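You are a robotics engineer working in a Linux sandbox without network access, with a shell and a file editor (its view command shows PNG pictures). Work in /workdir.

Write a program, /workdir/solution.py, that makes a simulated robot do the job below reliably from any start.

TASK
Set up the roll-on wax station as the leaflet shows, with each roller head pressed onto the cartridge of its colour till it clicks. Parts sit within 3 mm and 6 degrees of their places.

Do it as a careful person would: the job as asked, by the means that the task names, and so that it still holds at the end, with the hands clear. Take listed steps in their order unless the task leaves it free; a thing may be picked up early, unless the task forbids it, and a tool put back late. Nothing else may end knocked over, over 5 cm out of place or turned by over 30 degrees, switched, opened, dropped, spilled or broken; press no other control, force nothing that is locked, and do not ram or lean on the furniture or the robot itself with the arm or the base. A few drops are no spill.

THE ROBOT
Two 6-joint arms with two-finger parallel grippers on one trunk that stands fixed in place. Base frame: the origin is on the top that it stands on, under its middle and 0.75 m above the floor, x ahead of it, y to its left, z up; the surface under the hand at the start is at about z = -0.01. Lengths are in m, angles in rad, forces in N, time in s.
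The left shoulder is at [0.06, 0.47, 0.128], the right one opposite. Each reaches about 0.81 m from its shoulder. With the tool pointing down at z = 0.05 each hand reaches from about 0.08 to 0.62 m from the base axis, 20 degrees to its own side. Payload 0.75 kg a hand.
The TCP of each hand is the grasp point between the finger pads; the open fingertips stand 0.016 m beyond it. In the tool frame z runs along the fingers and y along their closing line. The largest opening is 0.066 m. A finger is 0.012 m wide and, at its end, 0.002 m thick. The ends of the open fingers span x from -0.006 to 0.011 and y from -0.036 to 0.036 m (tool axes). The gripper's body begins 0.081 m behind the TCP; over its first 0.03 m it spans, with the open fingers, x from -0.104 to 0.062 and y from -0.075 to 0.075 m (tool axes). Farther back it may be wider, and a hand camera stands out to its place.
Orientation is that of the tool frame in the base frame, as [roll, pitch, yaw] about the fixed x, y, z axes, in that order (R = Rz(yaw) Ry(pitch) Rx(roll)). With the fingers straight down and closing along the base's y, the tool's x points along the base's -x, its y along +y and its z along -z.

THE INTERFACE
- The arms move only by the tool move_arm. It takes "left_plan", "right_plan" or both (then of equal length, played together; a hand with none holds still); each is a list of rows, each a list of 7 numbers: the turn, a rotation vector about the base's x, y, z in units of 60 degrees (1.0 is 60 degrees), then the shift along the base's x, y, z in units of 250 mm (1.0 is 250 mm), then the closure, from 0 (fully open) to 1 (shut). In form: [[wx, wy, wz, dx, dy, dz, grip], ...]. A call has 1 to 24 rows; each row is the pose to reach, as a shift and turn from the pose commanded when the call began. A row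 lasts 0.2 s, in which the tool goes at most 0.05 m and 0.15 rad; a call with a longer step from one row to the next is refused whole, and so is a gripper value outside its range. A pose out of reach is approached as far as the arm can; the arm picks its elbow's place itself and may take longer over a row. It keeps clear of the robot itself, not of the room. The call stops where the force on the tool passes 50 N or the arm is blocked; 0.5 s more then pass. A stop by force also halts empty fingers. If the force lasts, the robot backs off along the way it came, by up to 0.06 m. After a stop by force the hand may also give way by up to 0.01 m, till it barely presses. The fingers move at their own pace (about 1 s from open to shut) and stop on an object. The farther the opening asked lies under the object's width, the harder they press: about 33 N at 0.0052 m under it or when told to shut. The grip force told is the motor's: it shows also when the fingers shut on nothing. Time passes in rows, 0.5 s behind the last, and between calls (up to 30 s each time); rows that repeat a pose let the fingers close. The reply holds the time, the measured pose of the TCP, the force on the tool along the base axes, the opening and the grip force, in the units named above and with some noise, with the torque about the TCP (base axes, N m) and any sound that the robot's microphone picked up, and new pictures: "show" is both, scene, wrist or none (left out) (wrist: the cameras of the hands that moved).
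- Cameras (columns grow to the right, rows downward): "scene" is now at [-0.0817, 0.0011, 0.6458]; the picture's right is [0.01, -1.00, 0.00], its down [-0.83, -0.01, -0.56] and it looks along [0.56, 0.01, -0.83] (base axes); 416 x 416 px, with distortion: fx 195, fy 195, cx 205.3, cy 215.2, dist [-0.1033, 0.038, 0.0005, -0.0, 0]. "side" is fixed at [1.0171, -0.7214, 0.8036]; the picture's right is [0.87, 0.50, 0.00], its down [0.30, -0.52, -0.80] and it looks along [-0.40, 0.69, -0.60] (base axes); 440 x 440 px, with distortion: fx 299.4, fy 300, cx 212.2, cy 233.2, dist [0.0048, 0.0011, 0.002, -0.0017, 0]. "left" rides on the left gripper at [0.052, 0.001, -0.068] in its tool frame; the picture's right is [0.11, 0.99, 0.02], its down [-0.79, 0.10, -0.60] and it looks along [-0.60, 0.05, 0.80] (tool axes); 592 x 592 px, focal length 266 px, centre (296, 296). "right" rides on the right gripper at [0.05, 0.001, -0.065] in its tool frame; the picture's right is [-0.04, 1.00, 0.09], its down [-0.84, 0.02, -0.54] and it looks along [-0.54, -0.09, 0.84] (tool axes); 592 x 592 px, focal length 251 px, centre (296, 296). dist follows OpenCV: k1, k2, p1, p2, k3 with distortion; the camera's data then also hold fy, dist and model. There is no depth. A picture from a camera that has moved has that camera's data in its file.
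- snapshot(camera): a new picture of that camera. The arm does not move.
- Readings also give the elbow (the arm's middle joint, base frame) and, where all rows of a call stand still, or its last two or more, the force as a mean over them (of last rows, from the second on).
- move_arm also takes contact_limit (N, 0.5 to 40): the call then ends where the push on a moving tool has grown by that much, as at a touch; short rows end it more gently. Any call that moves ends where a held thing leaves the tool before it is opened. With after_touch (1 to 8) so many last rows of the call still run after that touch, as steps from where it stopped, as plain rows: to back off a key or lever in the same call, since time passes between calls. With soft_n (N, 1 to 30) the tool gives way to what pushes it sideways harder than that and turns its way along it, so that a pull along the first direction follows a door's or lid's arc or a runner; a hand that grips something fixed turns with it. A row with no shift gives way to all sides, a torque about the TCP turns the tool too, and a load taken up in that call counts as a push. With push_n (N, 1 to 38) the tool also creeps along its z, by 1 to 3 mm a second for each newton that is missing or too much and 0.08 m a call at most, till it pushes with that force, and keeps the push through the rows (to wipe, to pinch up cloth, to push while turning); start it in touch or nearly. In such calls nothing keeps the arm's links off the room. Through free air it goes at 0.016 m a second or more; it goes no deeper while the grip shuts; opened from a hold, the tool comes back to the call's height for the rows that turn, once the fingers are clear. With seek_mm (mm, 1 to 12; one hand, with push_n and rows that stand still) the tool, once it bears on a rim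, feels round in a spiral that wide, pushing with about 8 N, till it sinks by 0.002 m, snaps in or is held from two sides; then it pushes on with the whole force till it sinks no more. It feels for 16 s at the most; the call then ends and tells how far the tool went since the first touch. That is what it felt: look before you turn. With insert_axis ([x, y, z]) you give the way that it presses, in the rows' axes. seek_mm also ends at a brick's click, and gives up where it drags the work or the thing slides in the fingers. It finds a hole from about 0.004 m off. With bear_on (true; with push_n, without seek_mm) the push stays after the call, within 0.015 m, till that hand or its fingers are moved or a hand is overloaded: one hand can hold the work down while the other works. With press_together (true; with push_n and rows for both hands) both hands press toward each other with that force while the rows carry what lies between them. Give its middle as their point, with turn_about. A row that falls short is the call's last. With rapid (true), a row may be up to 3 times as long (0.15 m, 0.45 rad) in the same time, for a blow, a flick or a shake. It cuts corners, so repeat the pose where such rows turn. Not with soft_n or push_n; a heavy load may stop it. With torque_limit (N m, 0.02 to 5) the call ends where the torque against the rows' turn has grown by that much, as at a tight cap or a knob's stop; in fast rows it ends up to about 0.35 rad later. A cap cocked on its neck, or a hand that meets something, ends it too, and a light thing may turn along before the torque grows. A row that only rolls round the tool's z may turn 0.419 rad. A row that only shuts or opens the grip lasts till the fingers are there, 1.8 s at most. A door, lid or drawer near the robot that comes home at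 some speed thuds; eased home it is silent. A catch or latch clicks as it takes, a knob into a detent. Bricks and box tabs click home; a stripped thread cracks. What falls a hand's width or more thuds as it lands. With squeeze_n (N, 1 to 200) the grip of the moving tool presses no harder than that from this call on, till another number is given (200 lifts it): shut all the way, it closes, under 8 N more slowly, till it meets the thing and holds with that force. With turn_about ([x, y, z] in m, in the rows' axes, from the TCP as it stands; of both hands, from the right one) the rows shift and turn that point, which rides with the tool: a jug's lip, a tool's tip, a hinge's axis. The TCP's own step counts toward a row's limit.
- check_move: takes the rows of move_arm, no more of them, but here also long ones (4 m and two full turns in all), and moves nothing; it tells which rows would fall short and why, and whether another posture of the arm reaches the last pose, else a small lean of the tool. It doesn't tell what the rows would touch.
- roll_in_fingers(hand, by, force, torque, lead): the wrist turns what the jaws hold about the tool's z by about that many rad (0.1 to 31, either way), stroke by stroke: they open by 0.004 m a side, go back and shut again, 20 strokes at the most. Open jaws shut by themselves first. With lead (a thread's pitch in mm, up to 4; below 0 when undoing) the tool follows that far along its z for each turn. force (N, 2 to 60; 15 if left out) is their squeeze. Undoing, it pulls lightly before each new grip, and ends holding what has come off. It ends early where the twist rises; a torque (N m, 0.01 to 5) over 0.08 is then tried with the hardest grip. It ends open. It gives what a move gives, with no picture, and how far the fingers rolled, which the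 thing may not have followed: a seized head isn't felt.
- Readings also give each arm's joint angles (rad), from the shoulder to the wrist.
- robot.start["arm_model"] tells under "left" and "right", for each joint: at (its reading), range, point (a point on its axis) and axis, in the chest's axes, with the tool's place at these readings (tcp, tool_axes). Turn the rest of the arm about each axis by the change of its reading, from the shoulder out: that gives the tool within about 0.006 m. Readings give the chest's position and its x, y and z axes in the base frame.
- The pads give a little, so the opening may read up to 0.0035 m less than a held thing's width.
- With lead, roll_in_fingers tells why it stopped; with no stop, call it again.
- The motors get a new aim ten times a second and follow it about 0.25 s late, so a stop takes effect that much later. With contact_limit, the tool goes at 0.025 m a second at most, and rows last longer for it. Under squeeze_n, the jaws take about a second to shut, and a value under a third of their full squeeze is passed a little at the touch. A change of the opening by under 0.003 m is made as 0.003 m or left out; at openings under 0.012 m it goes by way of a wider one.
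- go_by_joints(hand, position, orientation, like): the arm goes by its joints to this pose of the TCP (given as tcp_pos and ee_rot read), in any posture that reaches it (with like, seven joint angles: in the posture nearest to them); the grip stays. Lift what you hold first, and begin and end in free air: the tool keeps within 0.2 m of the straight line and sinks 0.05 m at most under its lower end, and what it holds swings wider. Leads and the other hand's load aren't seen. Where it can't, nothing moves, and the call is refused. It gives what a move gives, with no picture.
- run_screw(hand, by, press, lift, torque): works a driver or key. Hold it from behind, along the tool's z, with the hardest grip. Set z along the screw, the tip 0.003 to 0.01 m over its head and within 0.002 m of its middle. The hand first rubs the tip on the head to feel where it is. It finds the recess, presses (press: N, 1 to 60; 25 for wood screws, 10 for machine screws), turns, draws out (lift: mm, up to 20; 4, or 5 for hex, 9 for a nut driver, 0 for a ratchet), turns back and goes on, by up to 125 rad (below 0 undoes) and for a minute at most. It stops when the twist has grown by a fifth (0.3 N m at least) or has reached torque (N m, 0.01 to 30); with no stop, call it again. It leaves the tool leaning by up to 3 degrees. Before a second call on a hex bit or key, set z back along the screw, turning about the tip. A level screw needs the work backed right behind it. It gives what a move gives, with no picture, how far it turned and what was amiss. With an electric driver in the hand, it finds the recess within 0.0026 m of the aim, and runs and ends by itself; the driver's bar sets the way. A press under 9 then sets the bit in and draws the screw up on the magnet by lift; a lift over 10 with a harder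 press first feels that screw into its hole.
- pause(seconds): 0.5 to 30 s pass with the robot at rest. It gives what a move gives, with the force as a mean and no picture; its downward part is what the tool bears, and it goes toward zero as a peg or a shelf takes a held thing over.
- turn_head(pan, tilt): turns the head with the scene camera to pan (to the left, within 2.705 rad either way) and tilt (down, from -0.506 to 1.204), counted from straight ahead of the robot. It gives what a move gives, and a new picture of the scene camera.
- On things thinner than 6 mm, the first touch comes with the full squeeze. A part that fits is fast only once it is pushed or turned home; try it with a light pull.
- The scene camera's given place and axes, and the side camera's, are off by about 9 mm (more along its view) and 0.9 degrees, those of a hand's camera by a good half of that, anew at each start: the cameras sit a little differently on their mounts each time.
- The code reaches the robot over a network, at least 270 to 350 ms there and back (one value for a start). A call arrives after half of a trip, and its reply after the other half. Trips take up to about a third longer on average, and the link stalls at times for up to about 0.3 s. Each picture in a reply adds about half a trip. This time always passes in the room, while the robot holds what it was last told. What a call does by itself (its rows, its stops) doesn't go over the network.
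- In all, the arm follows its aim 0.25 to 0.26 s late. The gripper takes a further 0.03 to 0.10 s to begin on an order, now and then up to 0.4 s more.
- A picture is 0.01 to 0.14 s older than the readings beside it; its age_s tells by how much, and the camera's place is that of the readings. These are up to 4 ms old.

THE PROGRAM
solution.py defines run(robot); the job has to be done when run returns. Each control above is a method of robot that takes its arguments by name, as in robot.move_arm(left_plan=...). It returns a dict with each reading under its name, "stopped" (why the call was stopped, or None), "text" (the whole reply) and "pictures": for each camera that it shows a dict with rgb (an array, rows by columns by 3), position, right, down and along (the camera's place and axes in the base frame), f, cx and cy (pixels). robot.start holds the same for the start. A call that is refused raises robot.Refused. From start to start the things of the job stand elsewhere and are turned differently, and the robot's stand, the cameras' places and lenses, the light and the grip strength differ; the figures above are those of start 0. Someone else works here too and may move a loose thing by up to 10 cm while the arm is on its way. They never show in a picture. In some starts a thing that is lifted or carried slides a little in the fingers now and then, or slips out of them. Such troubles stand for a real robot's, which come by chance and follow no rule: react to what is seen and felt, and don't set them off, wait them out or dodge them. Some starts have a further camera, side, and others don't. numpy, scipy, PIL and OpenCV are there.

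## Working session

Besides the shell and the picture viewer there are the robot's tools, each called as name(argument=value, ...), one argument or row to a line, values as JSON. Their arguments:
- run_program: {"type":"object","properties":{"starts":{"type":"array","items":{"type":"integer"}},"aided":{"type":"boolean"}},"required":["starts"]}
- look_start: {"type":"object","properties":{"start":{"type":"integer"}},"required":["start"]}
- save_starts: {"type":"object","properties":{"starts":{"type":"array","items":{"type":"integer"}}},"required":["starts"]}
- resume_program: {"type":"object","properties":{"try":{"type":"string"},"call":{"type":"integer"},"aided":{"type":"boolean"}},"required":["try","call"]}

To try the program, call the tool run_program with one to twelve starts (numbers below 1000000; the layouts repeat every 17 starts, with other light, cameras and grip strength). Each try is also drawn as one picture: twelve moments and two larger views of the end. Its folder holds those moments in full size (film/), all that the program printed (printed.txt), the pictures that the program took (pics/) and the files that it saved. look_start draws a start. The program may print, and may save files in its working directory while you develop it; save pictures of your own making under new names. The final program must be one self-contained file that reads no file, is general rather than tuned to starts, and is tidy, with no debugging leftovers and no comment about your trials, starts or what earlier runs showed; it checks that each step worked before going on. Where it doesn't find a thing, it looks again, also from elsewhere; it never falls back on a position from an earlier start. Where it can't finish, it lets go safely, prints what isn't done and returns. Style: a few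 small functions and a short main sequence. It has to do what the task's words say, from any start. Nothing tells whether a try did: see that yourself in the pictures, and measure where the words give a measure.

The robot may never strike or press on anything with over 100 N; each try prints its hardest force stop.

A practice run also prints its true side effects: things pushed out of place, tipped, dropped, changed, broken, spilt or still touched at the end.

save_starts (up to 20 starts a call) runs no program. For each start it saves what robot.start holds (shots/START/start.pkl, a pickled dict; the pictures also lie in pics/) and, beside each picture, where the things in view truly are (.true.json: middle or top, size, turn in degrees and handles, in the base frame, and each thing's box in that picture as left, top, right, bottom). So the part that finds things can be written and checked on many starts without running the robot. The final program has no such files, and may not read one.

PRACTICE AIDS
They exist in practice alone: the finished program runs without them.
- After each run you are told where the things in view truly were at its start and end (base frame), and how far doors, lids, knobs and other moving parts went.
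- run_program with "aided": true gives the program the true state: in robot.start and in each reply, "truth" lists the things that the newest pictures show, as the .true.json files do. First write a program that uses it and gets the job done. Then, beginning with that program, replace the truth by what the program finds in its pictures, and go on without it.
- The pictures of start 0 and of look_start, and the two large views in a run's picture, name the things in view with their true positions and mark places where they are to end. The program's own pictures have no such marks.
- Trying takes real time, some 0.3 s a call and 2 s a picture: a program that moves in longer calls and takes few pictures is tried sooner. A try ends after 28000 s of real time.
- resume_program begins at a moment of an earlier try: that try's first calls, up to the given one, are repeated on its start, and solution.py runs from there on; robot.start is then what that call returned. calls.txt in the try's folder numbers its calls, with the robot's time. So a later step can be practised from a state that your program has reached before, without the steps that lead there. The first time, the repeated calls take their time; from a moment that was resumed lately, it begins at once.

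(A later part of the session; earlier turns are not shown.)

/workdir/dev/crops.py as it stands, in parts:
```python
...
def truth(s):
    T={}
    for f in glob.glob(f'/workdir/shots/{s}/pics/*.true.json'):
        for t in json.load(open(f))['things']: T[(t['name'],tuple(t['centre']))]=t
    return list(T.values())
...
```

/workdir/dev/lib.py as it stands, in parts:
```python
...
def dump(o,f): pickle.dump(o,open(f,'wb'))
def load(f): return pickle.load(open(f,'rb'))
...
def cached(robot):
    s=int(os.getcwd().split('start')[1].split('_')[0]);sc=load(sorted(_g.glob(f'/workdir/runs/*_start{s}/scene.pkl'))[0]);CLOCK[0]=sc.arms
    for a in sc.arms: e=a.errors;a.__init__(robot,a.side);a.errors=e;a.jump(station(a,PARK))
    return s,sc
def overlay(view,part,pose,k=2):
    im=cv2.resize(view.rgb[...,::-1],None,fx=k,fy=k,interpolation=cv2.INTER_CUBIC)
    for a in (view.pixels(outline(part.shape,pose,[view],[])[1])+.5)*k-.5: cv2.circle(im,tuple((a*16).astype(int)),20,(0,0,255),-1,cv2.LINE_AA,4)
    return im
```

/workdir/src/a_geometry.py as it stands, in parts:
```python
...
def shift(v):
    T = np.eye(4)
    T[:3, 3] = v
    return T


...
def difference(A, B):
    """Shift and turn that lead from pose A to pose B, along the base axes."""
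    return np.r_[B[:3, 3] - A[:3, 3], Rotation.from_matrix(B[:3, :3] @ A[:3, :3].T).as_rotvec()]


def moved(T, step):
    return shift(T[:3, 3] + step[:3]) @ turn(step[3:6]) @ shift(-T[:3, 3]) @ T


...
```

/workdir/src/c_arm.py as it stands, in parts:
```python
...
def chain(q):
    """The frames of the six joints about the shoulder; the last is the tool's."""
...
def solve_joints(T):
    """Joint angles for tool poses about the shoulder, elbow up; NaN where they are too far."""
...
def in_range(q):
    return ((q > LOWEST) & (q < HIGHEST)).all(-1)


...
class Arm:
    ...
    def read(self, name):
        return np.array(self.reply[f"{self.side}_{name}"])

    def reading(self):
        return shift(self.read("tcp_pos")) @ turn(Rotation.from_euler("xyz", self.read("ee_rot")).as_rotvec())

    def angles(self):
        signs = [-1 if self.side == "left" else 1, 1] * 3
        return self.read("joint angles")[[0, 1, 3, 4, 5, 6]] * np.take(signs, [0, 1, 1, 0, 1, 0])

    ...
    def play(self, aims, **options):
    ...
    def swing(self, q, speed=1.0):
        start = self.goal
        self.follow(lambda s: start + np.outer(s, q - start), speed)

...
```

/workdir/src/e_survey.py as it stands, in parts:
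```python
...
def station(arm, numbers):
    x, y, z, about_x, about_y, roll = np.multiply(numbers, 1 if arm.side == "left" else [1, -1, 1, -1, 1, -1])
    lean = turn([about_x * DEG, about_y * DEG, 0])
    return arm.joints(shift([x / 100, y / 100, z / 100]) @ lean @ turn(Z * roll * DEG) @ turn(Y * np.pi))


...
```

View /workdir/runs/008_start7/film.png

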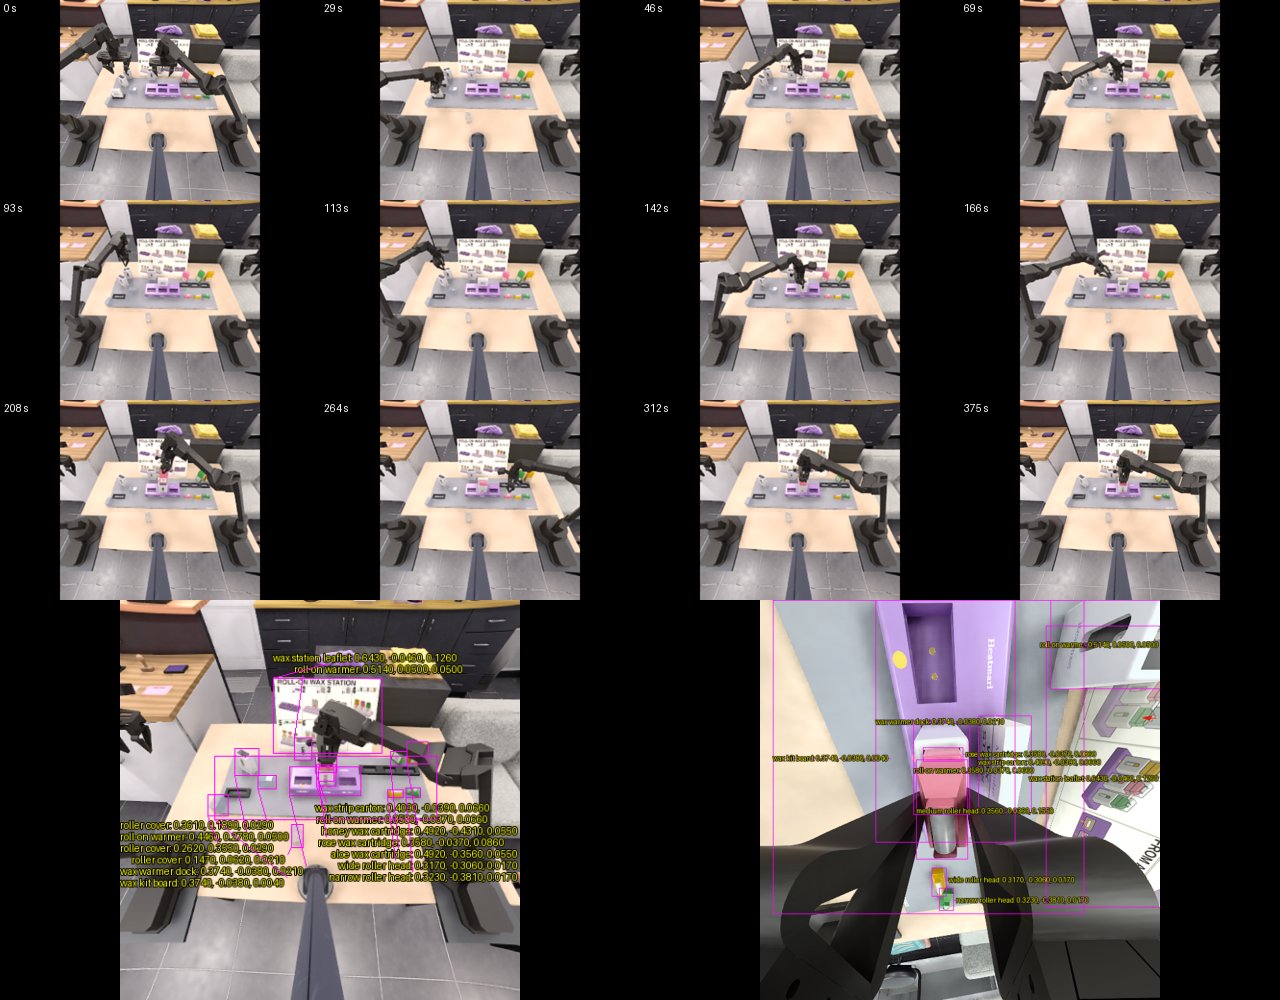

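```bash
cd /workdir && cut -c1-170 runs/008_start7/log.txt | head -90; cat dev/crops.py; cd dev; python3 -c "
import crops
for t in crops.truth(7): print({k:v for k,v in t.items() if k not in ('box',)})"
```

```text
5 ===== carton left True
12 confirm [0.54 -0.33 0.16 -0.3 -1.1 -0.02] [0.94 0.85] [31 64]
19 confirm [-0.78 0.28 0.08 0.26 0.97 -0.1] [0.96 0.83 0.93] [28 64 52]
29 at grip [0.11 0.04 0.8 -0.11 -0.3 -0.18]
32 gripped 0.0172 0.0177 9.5 [1.5 -0.46 2.9 -0.17 -0.36 0.1]
34 in hand [-1.1 1.1 -0.04 -1.0 0.13 0.67] [0.94] [48] 0.0172 #0
48 in hand [0.11 0.1 0.27 -0.1 0.06 0.06] [0.93] [46] 0.0172 #1
51 above [0.66 -0.89 2.2 -0.22 0.51 -0.28] F [6.5 -7.2 -0.1]
57 settled [0.36 -0.45 5.5 0.06 0 -0.12] F [-4.2 4.7 -2.6]
57 in hand [0.37 -0.58 -0.01 0.09 0.19 -0.12] [0.92] [51] 0.0172 #2
57 receiver [-0.14 0.1 0.2 -0.01 0.05 -0.01] [0.95] [59] #3
65 settled [-0.16 0.42 0.92 -0.01 0.14 -0.01] F [6.0 -7.7 -1.4]
67 straight [0.03 -0.38 -4.9 0.2 0.09 -0.02] F [5.7 -8.4 -0.2]
69 home [1.3 -0.22 -24.0 0.26 -0.37 -0.23] F [-1.6 2.0 3.2]
71 beyond [2.1 0.36 -24.0 0.37 -0.59 -0.3] F [-0.1 1.8 5.8]
88 RESULT carton [0.61 0.45 3.5 0.36 -0.07 -0.33] [0.97 0.79 0.95] [50 61 50] #4
88 ===== warmer left True
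101 confirm [0.05 0.07 0.23 -0.01 -0.07 0.03] [0.98 0.84] [51 51]
107 confirm [-0.06 -0.02 -0.08 -0.08 0.11 -0.02] [0.98 0.84 0.96] [51 52 70]
116 at grip [-0.34 -0.18 -0.31 -0.06 -0.06 0.2]
118 gripped 0.0368 0.0374 32.6 [-0.45 -0.47 -0.42 0.06 -0.03 0.03]
120 in hand [-0.15 -0.01 -0.16 -0.06 -0.02 0.13] [0.9] [62] 0.0368 #5
126 in hand [0.47 0.16 0.37 -0.04 0.11 0.03] [0.93] [60] 0.0368 #6
129 above [1.3 -1.1 0.73 -0 -0.47 -0.11] F [4.2 -7.1 0.7]
135 settled [-0.58 -2.6 5.8 -0.31 0.27 0.32] F [2.7 -3.1 -1.7]
135 in hand [-0.21 0.18 -0.02 -0.01 -0.06 0] [0.95] [60] 0.0368 #7
135 receiver [0.11 -0.15 -0.01 0.01 -0.01 -0.02] [0.91] [24] #8
143 settled [0.06 -0.5 3.1 -0.02 -0.06 0.13] F [-4.7 6.4 -3.3]
145 straight [0.46 0.22 -7.5 0.1 -0.17 -0.08] F [2.8 -3.9 0.2]
147 home [-0.47 -0.31 -23.7 -0.19 0.23 0.08] F [0.9 -0.1 6.7]
149 beyond [-1.3 -0.51 -23.8 -0.31 0.63 0.21] F [1.9 -1.7 11.5]
166 RESULT warmer [-0.68 -0.25 3.8 -0.1 0.07 0.13] [0.97 0.95 0.89] [59 72 68] #9
166 ===== pink cartridge right True
180 confirm [-0.25 -0.07 -0.46 0.01 -0.1 0.11] [0.84 0.91] [62 68]
185 confirm [0.03 -0.02 -0.01 0.05 0.06 -0.05] [0.84 0.91 0.72] [64 68 14]
194 at grip [-0.27 -0.04 -0.08 0 0.03 0.1]
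196 gripped 0.0228 0.0236 32.9 [-0.24 -0.05 -0.1 0.18 0.12 0.19]
198 in hand [0.11 0.04 0.13 0.23 0 -0.16] [0.84] [20] 0.0228 #10
208 in hand [0.23 -0.49 0.04 0.05 0.08 0.01] [0.87] [18] 0.0228 #11
211 above [0.42 2.1 1.6 -0.08 -0.17 -0.15] F [5.8 7.7 1.9]
214 settled [0.24 0.2 4.0 -0.05 0.12 -0.09] F [3.2 5.1 1.1]
214 in hand [-0.13 -0.18 -0.06 -0.1 0.09 0.04] [0.89] [18] 0.0228 #12
214 receiver [0.02 0.13 -0 -0.01 0 -0.01] [0.98] [12] #13
222 settled [-0.3 0.58 3.3 0.08 -0.18 -0.15] F [-2.0 -3.4 -2.4]
224 straight [-0.13 0.04 -4.1 -0 0.1 -0.15] F [5.0 6.7 1.2]
228 home [-1.5 0.15 -80.5 0.07 0.31 -0.06] F [-0.7 0.3 1.6]
230 beyond [-1.4 0.34 -83.7 0.07 0.38 -0.04] F [1.2 2.8 11.1]
249 RESULT pink cartridge [-1.6 4.2 0.43 6.1 -0.02 -0.25] [0.91 0.75 0.76] [20 15 21] #14
249 ===== pink head right True
258 confirm [-0.24 -0.16 0.26 0.04 0.74 0.12] [0.84 0.84] [132 102]
266 confirm [0.04 0.07 -0.01 -0.24 -0.07 -0.13] [0.82 0.84 0.85] [132 102 114]
275 at grip [0.03 -0.06 -0.48 0.04 0.11 -0.14]
277 gripped 0.0228 0.0236 33.4 [0.72 -0.77 -0.46 -0.06 -0.14 -0.14]
279 in hand [-0.41 -0.33 0.18 -0.16 0.66 -0.09] [0.81] [89] 0.0228 #15
291 in hand [0.12 0.25 0.28 0.06 -0.21 -0.07] [0.79] [86] 0.0228 #16
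294 above [0.64 0.02 3.9 -0.07 -0.1 -0.15] F [4.5 7.0 0.9]
300 settled [0.4 -0.14 3.3 -0.07 -0.12 0.08] F [-2.8 -4.8 -1.8]
300 in hand [0.18 -0.09 0.24 -0.04 0.45 -0.02] [0.79] [84] 0.0228 #17
300 receiver [-0.22 0.15 -0.02 -0.01 -0.01 0.01] [0.72] [2] #18
308 settled [-0.25 -1.4 1.1 -0.15 0.14 -0.13] F [3.5 6.0 1.0]
310 straight [-0.07 -1.0 0.38 -0.5 -0.49 0.12] F [1.2 0.6 2.5]
315  tilted [-1.9 -1.9 5.5 9.7 -4.5 0.06] F [-4.2 -4.3 -2.1]
317  down [-1.2 -1.5 0.34 9.7 -4.6 0.08] F [1.9 3.8 5.0]
318  slid [0.08 -0.25 0.97 9.5 -4.5 -0.27] F [-2.6 -6.8 -1.4]
321  level [2.2 0.79 1.3 -0.49 -0.61 0.11] F [4.2 5.7 3.6]
323  in [-0.63 -0.65 0.84 -0.5 -0.49 0.07] F [-1.5 -1.8 -0.1]
333  tilted [1.9 2.2 5.8 -9.5 4.4 -0.08] F [-1.2 0.2 -2.3]
334  down [1.8 3.3 0.91 -9.5 4.4 0] F [1.6 5.0 1.8]
336  slid [-2.4 -2.3 1.3 -9.4 4.6 0.02] F [1.8 7.5 0.8]
339  level [-2.0 -3.2 -0.45 -0.11 -0.26 -0.15] F [-2.8 -2.1 1.1]
340  in [-1.1 -2.1 -0.94 -0.21 -0.55 -0.28] F [1.0 2.7 11.4]
352  tilted [-1.4 2.5 7.4 -9.6 -4.7 -0.17] F [0.2 0.9 -0.6]
353  down [-1.8 3.7 0.42 -9.7 -4.7 -0.43] F [1.2 2.4 3.4]
355  slid [0.49 -0.85 2.1 -9.7 -4.8 0.12] F [-4.4 -5.6 -1.4]
358  level [2.1 -1.7 0.98 -0.22 -0.46 0.11] F [-5.1 -6.7 1.1]
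360  in [0.4 -1.5 0.03 -0.49 -0.7 -0.18] F [3.2 5.5 3.0]
367  tilted [2.1 -2.3 6.1 9.7 4.4 0.04] F [-3.5 -5.2 -1.1]
369  down [1.1 -1.9 1.8 9.9 4.6 0.17] F [6.4 8.0 2.0]
370  slid [-2.4 0.13 1.9 9.8 4.6 0.16] F [3.9 5.6 1.2]
373  level [-1.7 0.7 0.45 -0 -0.14 -0.14] F [4.2 6.6 3.7]
375  in [-0.15 -1.1 -0.32 -0.29 -0.17 -0.14] F [-3.9 -5.5 3.3]
375 Traceback (most recent call last):
  File "solution.py", line 39, in run
    pick(sc,p,sc.move);p.pose=None;insert(sc,sc.move.arm,p,r,at,d)
                                   ~~~~~~^^^^^^^^^^^^^^^^^^^^^^^^^
  File "solution.py", line 24, in insert
    if z>-0.003: raise Trouble('not in')
                 ^^^^^^^^^^^^^^^^^^^^^^^
lib.Trouble: not in

import sys; sys.path.insert(0,'/workdir/dev')
from cal import *
def getpics(run,calrun):
    log,pics,st=pickle.load(open(run+'/log.pkl','rb'));pics=[p for p in pics if p['cam'] in SIDE];x=np.load(calrun+'/x.npy')
    for p,C in zip(pics,cams(pics,x)): p['C']=C
    return pics,x
def proj(p,X):
    Y=(np.asarray(X)-p['C'][:3,3])@p['C'][:3,:3];return Y[...,:2]/Y[...,2:]*p['f']+295.5
def virt(p,c,half,n=380):
    o=p['C'][:3,3];z=c-o;d=np.linalg.norm(z);z/=d;x=np.cross(z,[0,0,1.]);x/=np.linalg.norm(x);R=np.c_[x,np.cross(z,x),z];f=n/2/half*d
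    K=lambda f,c:np.array([[f,0,c],[0,f,c],[0,0,1]])
    H=K(f,n/2)@R.T@p['C'][:3,:3]@inv(K(p['f'],295.5))
    return cv2.warpPerspective(p['rgb'][...,::-1],H,(n,n),flags=cv2.INTER_CUBIC),H
def sheet(ims,cols,out='v/a.png'):
    while len(ims)%cols: ims.append(ims[0]*0)
    cv2.imwrite(out,np.vstack([np.hstack(ims[i:i+cols]) for i in range(0,len(ims),cols)]))
if __name__=='__main__':
    ims=[]
    for s in (0,11):
        pics,x=getpics(f'runs/005_start{s}',f'runs/004_start{s}')
        for i,p in enumerate(pics):
            im=virt(p,np.array(p['of']['centre']),np.linalg.norm(p['of']['size'])*0.55,270)[0];cv2.putText(im,f'{s}:{i}',(3,14),0,0.5,(0,255,255),1);ims.append(im)
    sheet(ims,7)
def rect(p,O,U,V,ur,vr,ppm,grid=10,gamma=1):
    # plane picture: point = O + u U + v V (mm), v upward
    u=np.arange(ur[0],ur[1],1/ppm);v=np.arange(vr[1],vr[0],-1/ppm)
    X=O+(u[None,:,None]*U+v[:,None,None]*V)/1000;m=proj(p,X).astype(np.float32)
    im=cv2.remap(p['rgb'][...,::-1],m[...,0],m[...,1],cv2.INTER_CUBIC);im=(255*(im/255)**gamma).astype(np.uint8);ov=im.copy()
    for a in range(-1000,1000,grid):
        x=int(round((a-ur[0])*ppm));y=int(round((vr[1]-a)*ppm));c=(0,0,255) if a%(5*grid)==0 else (0,255,0)
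        cv2.line(ov,(x,0),(x,9999),c,1);cv2.line(ov,(0,y),(9999,y),c,1)
    im=cv2.addWeighted(im,0.75,ov,0.25,0)
    for a in range(-1000,1000,grid*5):
        cv2.putText(im,str(a),(int((a-ur[0])*ppm),12),0,0.4,(0,255,255));cv2.putText(im,str(a),(0,int((vr[1]-a)*ppm)),0,0.4,(0,255,255))
    return im
import json,glob
def truth(s):
    T={}
    for f in glob.glob(f'/workdir/shots/{s}/pics/*.true.json'):
        for t in json.load(open(f))['things']: T[(t['name'],tuple(t['centre']))]=t
    return list(T.values())
def bestviews(pics,c,n,dirn=None):
    V=[]
    for p in pics:
        Y=(c-p['C'][:3,3])@p['C'][:3,:3]
        if Y[2]<0.03: continue
        u=proj(p,c)
        if u.min()<40 or u.max()>550: continue
        a,b=u.astype(int)
        if (p['rgb'][b-25:b+25,a-25:a+25].max(2)<60).mean()>0.1: continue
        d=p['C'][:3,3]-c;V.append((np.linalg.norm(d)/(1 if dirn is None else abs(d@dirn)/np.linalg.norm(d)+1e-3),p))
    return [p for _,p in sorted(V,key=lambda v:v[0])[:n]]
{'name': 'wax strip carton', 'centre': [0.324, 0.302, 0.05], 'size': [0.075, 0.018, 0.098], 'yaw': 88.0, 'tilt': 0, 'foot_top_z': [0.001, 0.099]}
{'name': 'roll-on warmer', 'centre': [0.528, 0.253, 0.05], 'size': [0.065, 0.037, 0.098], 'yaw': 101.0, 'tilt': 0, 'foot_top_z': [0.001, 0.099]}
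{'name': 'honey wax cartridge', 'centre': [0.492, -0.431, 0.055], 'size': [0.051, 0.024, 0.108], 'yaw': 95.0, 'tilt': 0, 'foot_top_z': [0.001, 0.109]}
{'name': 'roller cover', 'centre': [0.361, 0.189, 0.029], 'size': [0.058, 0.031, 0.055], 'yaw': -91.0, 'tilt': 0, 'foot_top_z': [0.001, 0.056]}
{'name': 'roll-on warmer', 'centre': [0.446, 0.278, 0.05], 'size': [0.065, 0.037, 0.098], 'yaw': 57.0, 'tilt': 0, 'foot_top_z': [0.001, 0.099]}
{'name': 'rose wax cartridge', 'centre': [0.485, -0.229, 0.055], 'size': [0.051, 0.024, 0.108], 'yaw': -127.0, 'tilt': 0, 'foot_top_z': [0.001, 0.109]}
{'name': 'roller cover', 'centre': [0.262, 0.355, 0.029], 'size': [0.058, 0.031, 0.055], 'yaw': -14.0, 'tilt': 0, 'foot_top_z': [0.001, 0.056]}
{'name': 'roll-on warmer', 'centre': [0.514, 0.05, 0.05], 'size': [0.065, 0.037, 0.098], 'yaw': 87.0, 'tilt': 0, 'foot_top_z': [0.001, 0.099]}
{'name': 'aloe wax cartridge', 'centre': [0.492, -0.356, 0.055], 'size': [0.051, 0.024, 0.108], 'yaw': -145.0, 'tilt': 0, 'foot_top_z': [0.001, 0.109]}
{'name': 'roller cover', 'centre': [0.147, 0.062, 0.021], 'size': [0.058, 0.031, 0.055], 'yaw': -171.0, 'tilt': 0, 'foot_top_z': [-0.007, 0.048]}
{'name': 'wide roller head', 'centre': [0.317, -0.306, 0.017], 'size': [0.051, 0.024, 0.032], 'yaw': 88.0, 'tilt': 0, 'foot_top_z': [0.001, 0.033]}
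{'name': 'medium roller head', 'centre': [0.322, -0.231, 0.017], 'size': [0.051, 0.024, 0.032], 'yaw': -87.0, 'tilt': 0, 'foot_top_z': [0.001, 0.033]}
{'name': 'narrow roller head', 'centre': [0.323, -0.381, 0.017], 'size': [0.051, 0.024, 0.032], 'yaw': -108.0, 'tilt': 0, 'foot_top_z': [0.001, 0.033]}
{'name': 'wax warmer dock', 'centre': [0.374, -0.038, 0.021], 'size': [0.269, 0.11, 0.039], 'yaw': -92.0, 'tilt': 0, 'foot_top_z': [0.001, 0.04]}
{'name': 'wax kit board', 'centre': [0.374, -0.038, 0.004], 'size': [0.824, 0.294, 0.022], 'yaw': -92.0, 'tilt': 0, 'foot_top_z': [-0.007, 0.015]}
{'name': 'wax station leaflet', 'centre': [0.643, -0.046, 0.126], 'size': [0.42, 0.193, 0.265], 'yaw': -92.0, 'tilt': 0, 'foot_top_z': [-0.007, 0.259]}
```

```bash
cd /workdir/dev && cat > t.py <<'E'
from lib import *
P=load('/workdir/runs/008_start7/pics.pkl')
ims=[cv2.resize(overlay(*P[i]),(592,592),interpolation=cv2.INTER_AREA) for i in (2,7,9,12,14,17)]
cv2.imwrite('/workdir/v/a.png',np.vstack([np.hstack(ims[:3]),np.hstack(ims[3:])]))
E
python3 t.py
```

```text
(no output)
```

View /workdir/v/a.png

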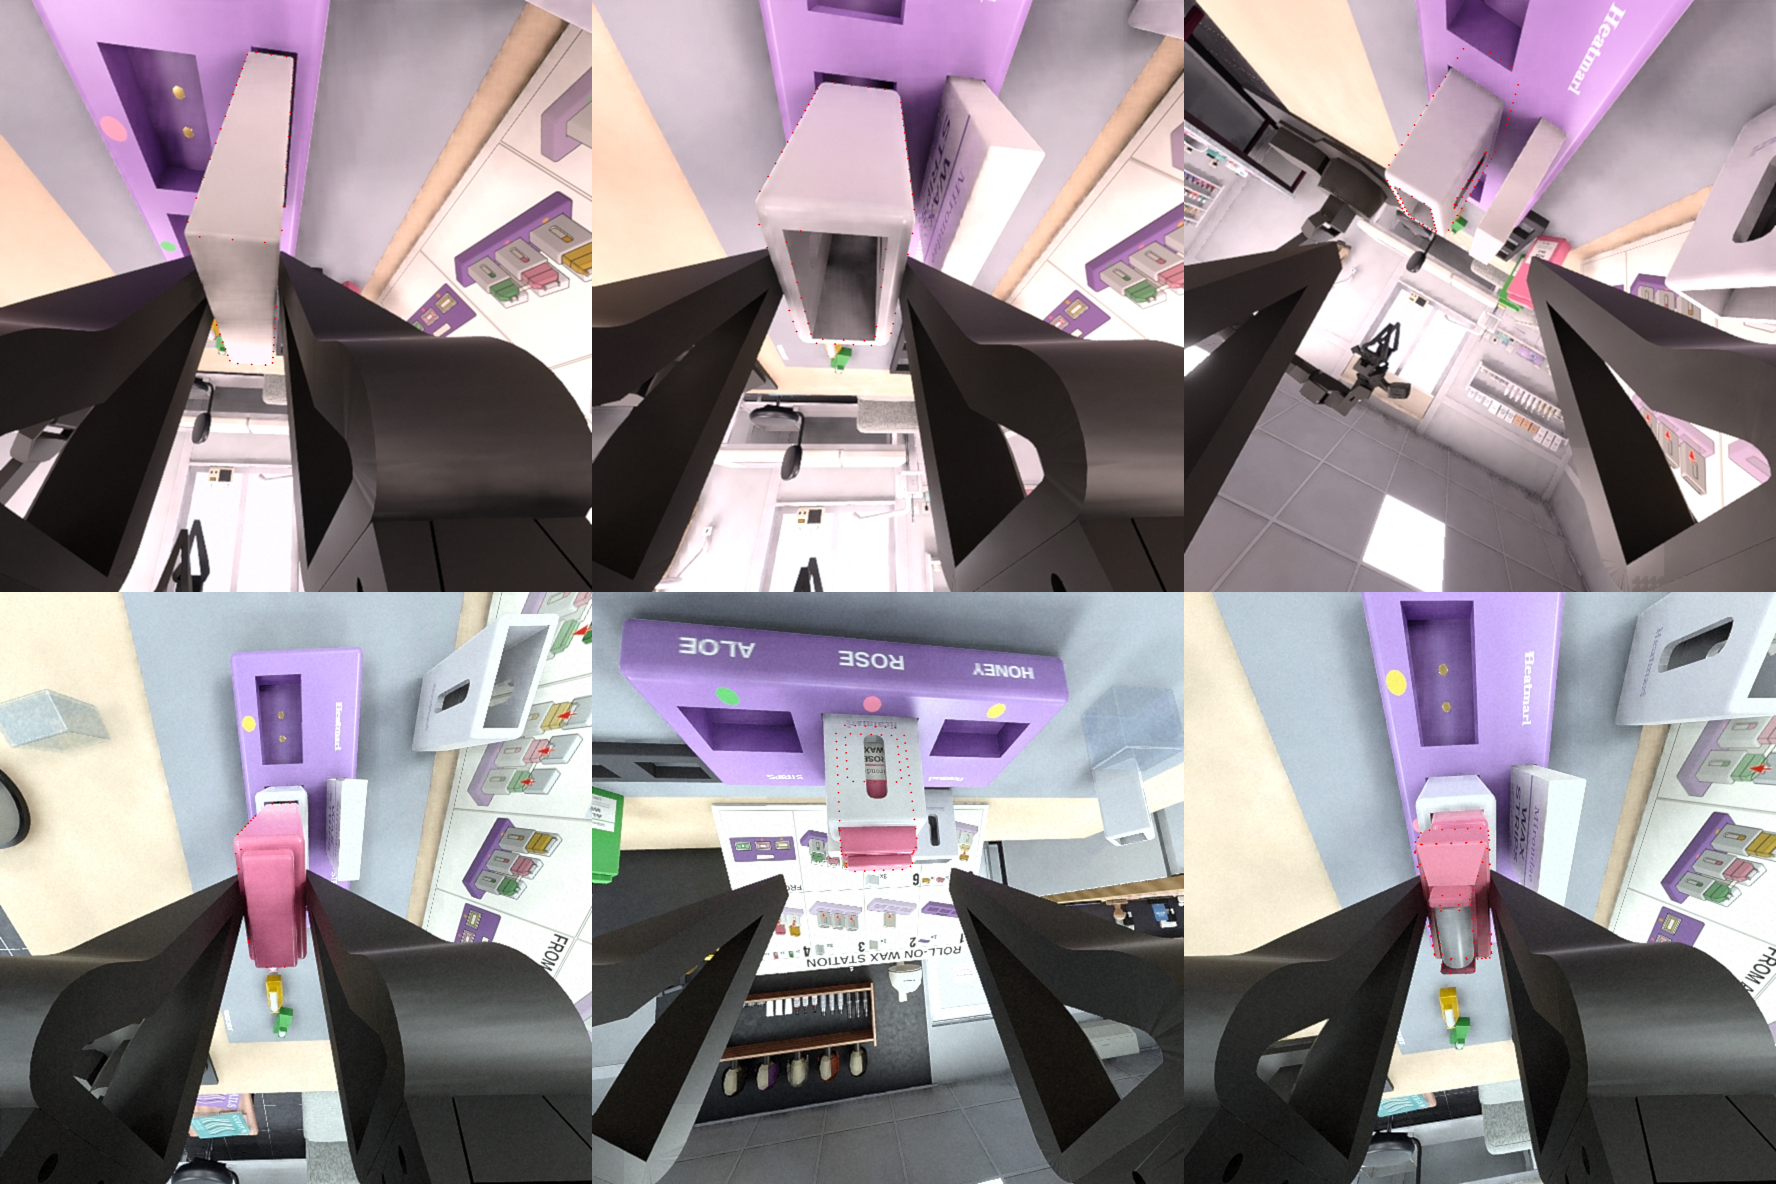

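```bash
cd /workdir && cp solution.py dev/exp_insert.py && cat > solution.py <<'E'
import sys,traceback; sys.path.insert(0,'/workdir/dev')
from lib import *
def run(robot):
    s,sc=cached(robot);R=[]
    arm=sc.arms[s%2];sg=1 if arm.side=='left' else -1
    def raw(q,n=1,tag=''):
        a=shift(SHOULDERS[arm.side])@chain(q)[5];d=difference(arm.aim,a);arm.play([moved(arm.aim,d*(k+1)/n) for k in range(n)]);rec(q,tag)
    def rec(q,tag): R.append((tag,arm.reply['time'],q,solve_joints(inv(shift(SHOULDERS[arm.side]))@arm.reading()),arm.angles(),arm.read('wrist_force'),arm.read('moment')))
    for P in [(36,-8,19,0,0,-90),(36,12,19,0,0,-90),(30,38,19,10,10,0)]:
        q0=station(arm,P);arm.swing(q0-3*DEG,0.7);raw(q0-3*DEG,2,'pre');raw(q0,3,'arrive')
        for t in (0.5,1,4): arm.reply=robot.pause(seconds=t);rec(q0,'pause')
        for k in range(1,10): raw(q0-0.2*k*DEG,1,'down')
        arm.reply=robot.pause(seconds=3);rec(q0-1.8*DEG,'pause')
        for k in range(8,-1,-1): raw(q0-0.2*k*DEG,1,'up')
        raw(q0-2*DEG,1,'fast');raw(q0,1,'fast')
    dump(R,'R.pkl')
E
cd dev; python3 -c "
import crops
for s in range(20):
    T=crops.truth(s);d=[t for t in T if 'dock' in t['name']][0];b=[t for t in T if 'board' in t['name']][0]
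    print(s,round(b['size'][0]/0.84,3),d['centre'],d['yaw'],[(t['name'].split()[-1][:4],t['tilt'],t['centre'][:2]) for t in T if t['tilt']>2])"
```

```text
0 0.945 [0.381, -0.014, 0.017] -85.0 [('cove', 13, [0.197, 0.351]), ('cart', 90, [0.632, -0.398]), ('head', 109, [0.329, -0.439])]
1 0.957 [0.351, -0.002, 0.023] -85.0 [('cart', 90, [0.598, -0.335])]
2 0.925 [0.335, -0.06, 0.022] -86.0 [('head', 109, [0.237, -0.495])]
3 0.993 [0.368, 0.048, 0.024] -97.0 []
4 0.97 [0.32, -0.018, 0.024] -84.0 [('cove', 90, [0.14, -0.106])]
5 0.955 [0.334, -0.085, 0.017] -92.0 [('cart', 90, [0.552, -0.471]), ('head', 109, [0.207, -0.52])]
6 0.933 [0.345, -0.067, 0.023] -91.0 [('head', 109, [0.264, -0.491])]
7 0.981 [0.374, -0.038, 0.021] -92.0 []
8 0.97 [0.341, -0.032, 0.024] -84.0 [('warm', 9, [0.418, 0.406]), ('warm', 90, [0.54, 0.271]), ('head', 86, [0.334, -0.455])]
9 0.924 [0.374, -0.026, 0.022] -93.0 [('head', 109, [0.213, -0.454])]
10 0.986 [0.371, -0.052, 0.018] -88.0 [('cart', 90, [0.603, -0.415]), ('cove', 8, [0.197, -0.061])]
11 0.948 [0.355, -0.035, 0.017] -96.0 [('warm', 90, [0.61, 0.314]), ('cart', 38, [0.523, -0.139]), ('head', 109, [0.213, -0.457])]
12 0.995 [0.357, -0.036, 0.022] -90.0 [('warm', 13, [0.523, 0.303]), ('cove', 9, [0.303, 0.407]), ('head', 90, [0.283, -0.47])]
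13 0.965 [0.333, 0.007, 0.026] -94.0 [('head', 109, [0.25, -0.432])]
14 0.955 [0.338, -0.002, 0.023] -97.0 [('cart', 90, [0.369, -0.471])]
15 0.929 [0.335, -0.059, 0.024] -93.0 [('cove', 10, [0.182, 0.028]), ('head', 109, [0.238, -0.495])]
16 0.924 [0.338, -0.016, 0.022] -83.0 [('cart', 90, [0.579, -0.272]), ('head', 109, [0.309, -0.464])]
17 0.945 [0.381, -0.014, 0.017] -85.0 [('cove', 13, [0.197, 0.351]), ('cart', 90, [0.628, -0.396]), ('head', 109, [0.329, -0.439])]
18 0.957 [0.351, -0.002, 0.023] -85.0 [('cart', 90, [0.603, -0.337])]
19 0.925 [0.335, -0.06, 0.022] -86.0 [('head', 109, [0.237, -0.495])]
```

run_program(
  starts=[1,2,3,4],
)

```text
start 1: the program crashed; ended at 4 s after 2 calls; force stops 0; side effects: none; picture: runs/009_start1/film.png
truly, at the start (base frame, m): wax strip carton middle [0.265, 0.322, 0.051], turned 95.0 degrees; roll-on warmer middle [0.448, 0.442, 0.044], turned 30.0 degrees; honey wax cartridge middle [0.481, -0.145, 0.056], turned 64.0 degrees; roller cover middle [0.308, 0.227, 0.03], turned 55.0 degrees; roll-on warmer middle [0.456, 0.341, 0.051], turned -30.0 degrees; rose wax cartridge middle [0.492, -0.293, 0.056], turned 21.0 degrees; roller cover middle [0.197, 0.383, 0.03], turned -100.0 degrees; roll-on warmer middle [0.423, 0.234, 0.051], turned -81.0 degrees; aloe wax cartridge middle [0.598, -0.335, 0.007], turned -58.0 degrees; roller cover middle [0.256, -0.009, 0.03], turned 120.0 degrees; wide roller head middle [0.336, -0.332, 0.019], turned 85.0 degrees; medium roller head middle [0.326, -0.268, 0.019], turned 95.0 degrees; narrow roller head middle [0.327, -0.191, 0.019], turned 99.0 degrees; wax warmer dock middle [0.351, -0.002, 0.023], turned -85.0 degrees; wax kit board middle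 [0.351, -0.002, 0.006], turned -85.0 degrees; wax station leaflet middle [0.62, 0.01, 0.128], turned -86.0 degrees
truly, at the end (base frame, m): wax strip carton middle [0.265, 0.322, 0.051], turned 95.0 degrees; roll-on warmer middle [0.448, 0.442, 0.044], turned 30.0 degrees; honey wax cartridge middle [0.481, -0.145, 0.056], turned 64.0 degrees; roller cover middle [0.308, 0.227, 0.03], turned 55.0 degrees; roll-on warmer middle [0.456, 0.341, 0.051], turned -30.0 degrees; rose wax cartridge middle [0.492, -0.293, 0.056], turned 21.0 degrees; roller cover middle [0.197, 0.383, 0.03], turned -100.0 degrees; roll-on warmer middle [0.423, 0.234, 0.051], turned -81.0 degrees; aloe wax cartridge middle [0.598, -0.335, 0.007], turned -58.0 degrees; roller cover middle [0.256, -0.009, 0.03], turned 120.0 degrees; wide roller head middle [0.336, -0.332, 0.019], turned 85.0 degrees; medium roller head middle [0.326, -0.268, 0.019], turned 95.0 degrees; narrow roller head middle [0.327, -0.191, 0.019], turned 99.0 degrees
Traceback (most recent call last):
  File "solution.py", line 10, in run
    q0=station(arm,P);arm.swing(q0-3*DEG,0.7);raw(q0-3*DEG,2,'pre');raw(q0,3,'arrive')
                      ~~~~~~~~~^^^^^^^^^^^^^^
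  File "/workdir/src/c_arm.py", line 132, in swing
    self.follow(lambda s: start + np.outer(s, q - start), speed)
    ~~~~~~~~~~~^^^^^^^^^^^^^^^^^^^^^^^^^^^^^^^^^^^^^^^^^^^^^^^^^
  File "/workdir/src/c_arm.py", line 123, in follow
    raise Trouble(f"the way is out of the {self.side} arm's reach")
lib.Trouble: the way is out of the right arm's reach

start 2: the program crashed; ended at 4 s after 2 calls; force stops 0; side effects: none; picture: runs/009_start2/film.png
truly, at the start (base frame, m): wax strip carton middle [0.259, 0.255, 0.05], turned 94.0 degrees; roll-on warmer middle [0.319, 0.373, 0.042], turned -162.0 degrees; honey wax cartridge middle [0.396, -0.481, 0.047], turned -168.0 degrees; roller cover middle [0.288, 0.159, 0.03], turned 94.0 degrees; roll-on warmer middle [0.417, 0.381, 0.042], turned -33.0 degrees; rose wax cartridge middle [0.437, -0.18, 0.055], turned -29.0 degrees; roller cover middle [0.224, 0.155, 0.03], turned -86.0 degrees; roll-on warmer middle [0.439, 0.102, 0.05], turned -91.0 degrees; aloe wax cartridge middle [0.512, -0.356, 0.047], turned 114.0 degrees; roller cover middle [0.136, 0.0, 0.022], turned -19.0 degrees; wide roller head middle [0.313, -0.325, 0.019], turned 86.0 degrees; medium roller head middle [0.237, -0.495, 0.007], turned 158.0 degrees; narrow roller head middle [0.299, -0.239, 0.019], turned 87.0 degrees; wax warmer dock middle [0.335, -0.06, 0.022], turned -86.0 degrees; wax kit board middle [0.335, -0.06, 0.006], turned -86.0 degrees; wax station leaflet middle [0.605, -0.09, 0.129], turned -88.0 degrees
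truly, at the end (base frame, m): wax strip carton middle [0.259, 0.255, 0.05], turned 94.0 degrees; roll-on warmer middle [0.319, 0.373, 0.042], turned -162.0 degrees; honey wax cartridge middle [0.396, -0.481, 0.047], turned -168.0 degrees; roller cover middle [0.288, 0.159, 0.03], turned 94.0 degrees; roll-on warmer middle [0.417, 0.381, 0.042], turned -33.0 degrees; rose wax cartridge middle [0.437, -0.18, 0.055], turned -29.0 degrees; roller cover middle [0.224, 0.155, 0.03], turned -86.0 degrees; roll-on warmer middle [0.439, 0.102, 0.05], turned -91.0 degrees; aloe wax cartridge middle [0.512, -0.356, 0.047], turned 114.0 degrees; roller cover middle [0.136, 0.0, 0.022], turned -19.0 degrees; wide roller head middle [0.313, -0.325, 0.019], turned 86.0 degrees; medium roller head middle [0.237, -0.495, 0.007], turned 158.0 degrees; narrow roller head middle [0.299, -0.239, 0.019], turned 87.0 degrees
Traceback (most recent call last):
  File "solution.py", line 10, in run
    q0=station(arm,P);arm.swing(q0-3*DEG,0.7);raw(q0-3*DEG,2,'pre');raw(q0,3,'arrive')
                      ~~~~~~~~~^^^^^^^^^^^^^^
  File "/workdir/src/c_arm.py", line 132, in swing
    self.follow(lambda s: start + np.outer(s, q - start), speed)
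    ~~~~~~~~~~~^^^^^^^^^^^^^^^^^^^^^^^^^^^^^^^^^^^^^^^^^^^^^^^^^
  File "/workdir/src/c_arm.py", line 123, in follow
    raise Trouble(f"the way is out of the {self.side} arm's reach")
lib.Trouble: the way is out of the left arm's reach

start 3: the program crashed; ended at 4 s after 2 calls; force stops 0; side effects: none; picture: runs/009_start3/film.png
truly, at the start (base frame, m): wax strip carton middle [0.351, 0.395, 0.053], turned 83.0 degrees; roll-on warmer middle [0.46, -0.321, 0.053], turned -44.0 degrees; honey wax cartridge middle [0.532, 0.441, 0.058], turned 73.0 degrees; roller cover middle [0.382, 0.284, 0.031], turned -20.0 degrees; roll-on warmer middle [0.544, 0.309, 0.053], turned 34.0 degrees; rose wax cartridge middle [0.415, -0.148, 0.058], turned 83.0 degrees; roller cover middle [0.294, 0.297, 0.031], turned -97.0 degrees; roll-on warmer middle [0.497, 0.128, 0.053], turned 26.0 degrees; aloe wax cartridge middle [0.332, -0.313, 0.058], turned 73.0 degrees; roller cover middle [0.255, -0.009, 0.031], turned 12.0 degrees; wide roller head middle [0.286, -0.217, 0.02], turned -97.0 degrees; medium roller head middle [0.276, -0.301, 0.02], turned -97.0 degrees; narrow roller head middle [0.321, -0.127, 0.02], turned -96.0 degrees; wax warmer dock middle [0.368, 0.048, 0.024], turned -97.0 degrees; wax kit board middle [0.368, 0.048, 0.007], turned -97.0 degrees; wax station leaflet middle [0.63, -0.053, 0.128], turned -96.0 degrees
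truly, at the end (base frame, m): wax strip carton middle [0.351, 0.395, 0.053], turned 83.0 degrees; roll-on warmer middle [0.46, -0.321, 0.053], turned -44.0 degrees; honey wax cartridge middle [0.532, 0.441, 0.058], turned 73.0 degrees; roller cover middle [0.382, 0.284, 0.031], turned -20.0 degrees; roll-on warmer middle [0.544, 0.309, 0.053], turned 34.0 degrees; rose wax cartridge middle [0.415, -0.148, 0.058], turned 83.0 degrees; roller cover middle [0.294, 0.297, 0.031], turned -97.0 degrees; roll-on warmer middle [0.497, 0.128, 0.053], turned 26.0 degrees; aloe wax cartridge middle [0.332, -0.313, 0.058], turned 73.0 degrees; roller cover middle [0.255, -0.009, 0.031], turned 12.0 degrees; wide roller head middle [0.286, -0.217, 0.02], turned -97.0 degrees; medium roller head middle [0.276, -0.301, 0.02], turned -97.0 degrees; narrow roller head middle [0.321, -0.127, 0.02], turned -96.0 degrees
Traceback (most recent call last):
  File "solution.py", line 10, in run
    q0=station(arm,P);arm.swing(q0-3*DEG,0.7);raw(q0-3*DEG,2,'pre');raw(q0,3,'arrive')
                      ~~~~~~~~~^^^^^^^^^^^^^^
  File "/workdir/src/c_arm.py", line 132, in swing
    self.follow(lambda s: start + np.outer(s, q - start), speed)
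    ~~~~~~~~~~~^^^^^^^^^^^^^^^^^^^^^^^^^^^^^^^^^^^^^^^^^^^^^^^^^
  File "/workdir/src/c_arm.py", line 123, in follow
    raise Trouble(f"the way is out of the {self.side} arm's reach")
lib.Trouble: the way is out of the right arm's reach

start 4: the program crashed; ended at 3 s after 2 calls; force stops 0; side effects: none; picture: runs/009_start4/film.png
truly, at the start (base frame, m): wax strip carton middle [0.226, 0.309, 0.053], turned 96.0 degrees; roll-on warmer middle [0.366, 0.364, 0.053], turned 173.0 degrees; honey wax cartridge middle [0.361, -0.366, 0.058], turned 135.0 degrees; roller cover middle [0.276, 0.211, 0.031], turned 96.0 degrees; roll-on warmer middle [0.405, 0.292, 0.053], turned 174.0 degrees; rose wax cartridge middle [0.435, -0.059, 0.058], turned -26.0 degrees; roller cover middle [0.138, 0.353, 0.031], turned -9.0 degrees; roll-on warmer middle [0.412, 0.032, 0.053], turned 100.0 degrees; aloe wax cartridge middle [0.485, -0.282, 0.058], turned 131.0 degrees; roller cover middle [0.14, -0.106, 0.012], turned 123.0 degrees; wide roller head middle [0.319, -0.284, 0.02], turned 103.0 degrees; medium roller head middle [0.295, -0.22, 0.02], turned -85.0 degrees; narrow roller head middle [0.313, -0.378, 0.02], turned -81.0 degrees; wax station leaflet middle [0.582, 0.011, 0.129], turned -83.0 degrees; wax warmer dock middle [0.32, -0.018, 0.024], turned -84.0 degrees; wax kit board middle [0.32, -0.018, 0.007], turned -84.0 degrees
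truly, at the end (base frame, m): wax strip carton middle [0.226, 0.309, 0.053], turned 96.0 degrees; roll-on warmer middle [0.366, 0.364, 0.053], turned 173.0 degrees; honey wax cartridge middle [0.361, -0.366, 0.058], turned 135.0 degrees; roller cover middle [0.276, 0.211, 0.031], turned 96.0 degrees; roll-on warmer middle [0.405, 0.292, 0.053], turned 174.0 degrees; rose wax cartridge middle [0.435, -0.059, 0.058], turned -26.0 degrees; roller cover middle [0.138, 0.353, 0.031], turned -9.0 degrees; roll-on warmer middle [0.412, 0.032, 0.053], turned 100.0 degrees; aloe wax cartridge middle [0.485, -0.282, 0.058], turned 131.0 degrees; roller cover middle [0.14, -0.106, 0.012], turned 123.0 degrees; wide roller head middle [0.319, -0.284, 0.02], turned 103.0 degrees; medium roller head middle [0.295, -0.22, 0.02], turned -85.0 degrees; narrow roller head middle [0.313, -0.378, 0.02], turned -81.0 degrees
Traceback (most recent call last):
  File "solution.py", line 10, in run
    q0=station(arm,P);arm.swing(q0-3*DEG,0.7);raw(q0-3*DEG,2,'pre');raw(q0,3,'arrive')
                      ~~~~~~~~~^^^^^^^^^^^^^^
  File "/workdir/src/c_arm.py", line 132, in swing
    self.follow(lambda s: start + np.outer(s, q - start), speed)
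    ~~~~~~~~~~~^^^^^^^^^^^^^^^^^^^^^^^^^^^^^^^^^^^^^^^^^^^^^^^^^
  File "/workdir/src/c_arm.py", line 123, in follow
    raise Trouble(f"the way is out of the {self.side} arm's reach")
lib.Trouble: the way is out of the left arm's reach
```

```bash
cd /workdir && sed -i 's/\[(36,-8,19,0,0,-90),(36,12,19,0,0,-90),(30,38,19,10,10,0)\]/[(35,-2,19,-25,-15,-60),(35,12,19,-10,-5,-60),(30,38,19,10,10,0)]/' solution.py && cd dev && python3 -c "
from lib import *
for s in (1,2):
  sc=load(f'/workdir/runs/007_start{s}/scene.pkl');a=sc.arms[s%2]
  for P in [(35,-2,19,-25,-15,-60),(35,12,19,-10,-5,-60),(30,38,19,10,10,0)]: q=station(a,P);print(q,in_range(q))
"
```

```text
[ 1.04  0.41  1.22 -0.    1.01 -0.01] True
[ 0.86  0.2   1.45  0.05  1.3  -0.2 ] True
[ 0.43 -0.18  1.92 -0.09  1.63  0.43] True
[-1.04  0.41  1.21  0.01  1.01  0.  ] True
[-0.87  0.21  1.44 -0.04  1.3   0.19] True
[-0.44 -0.17  1.91  0.09  1.63 -0.44] True
```

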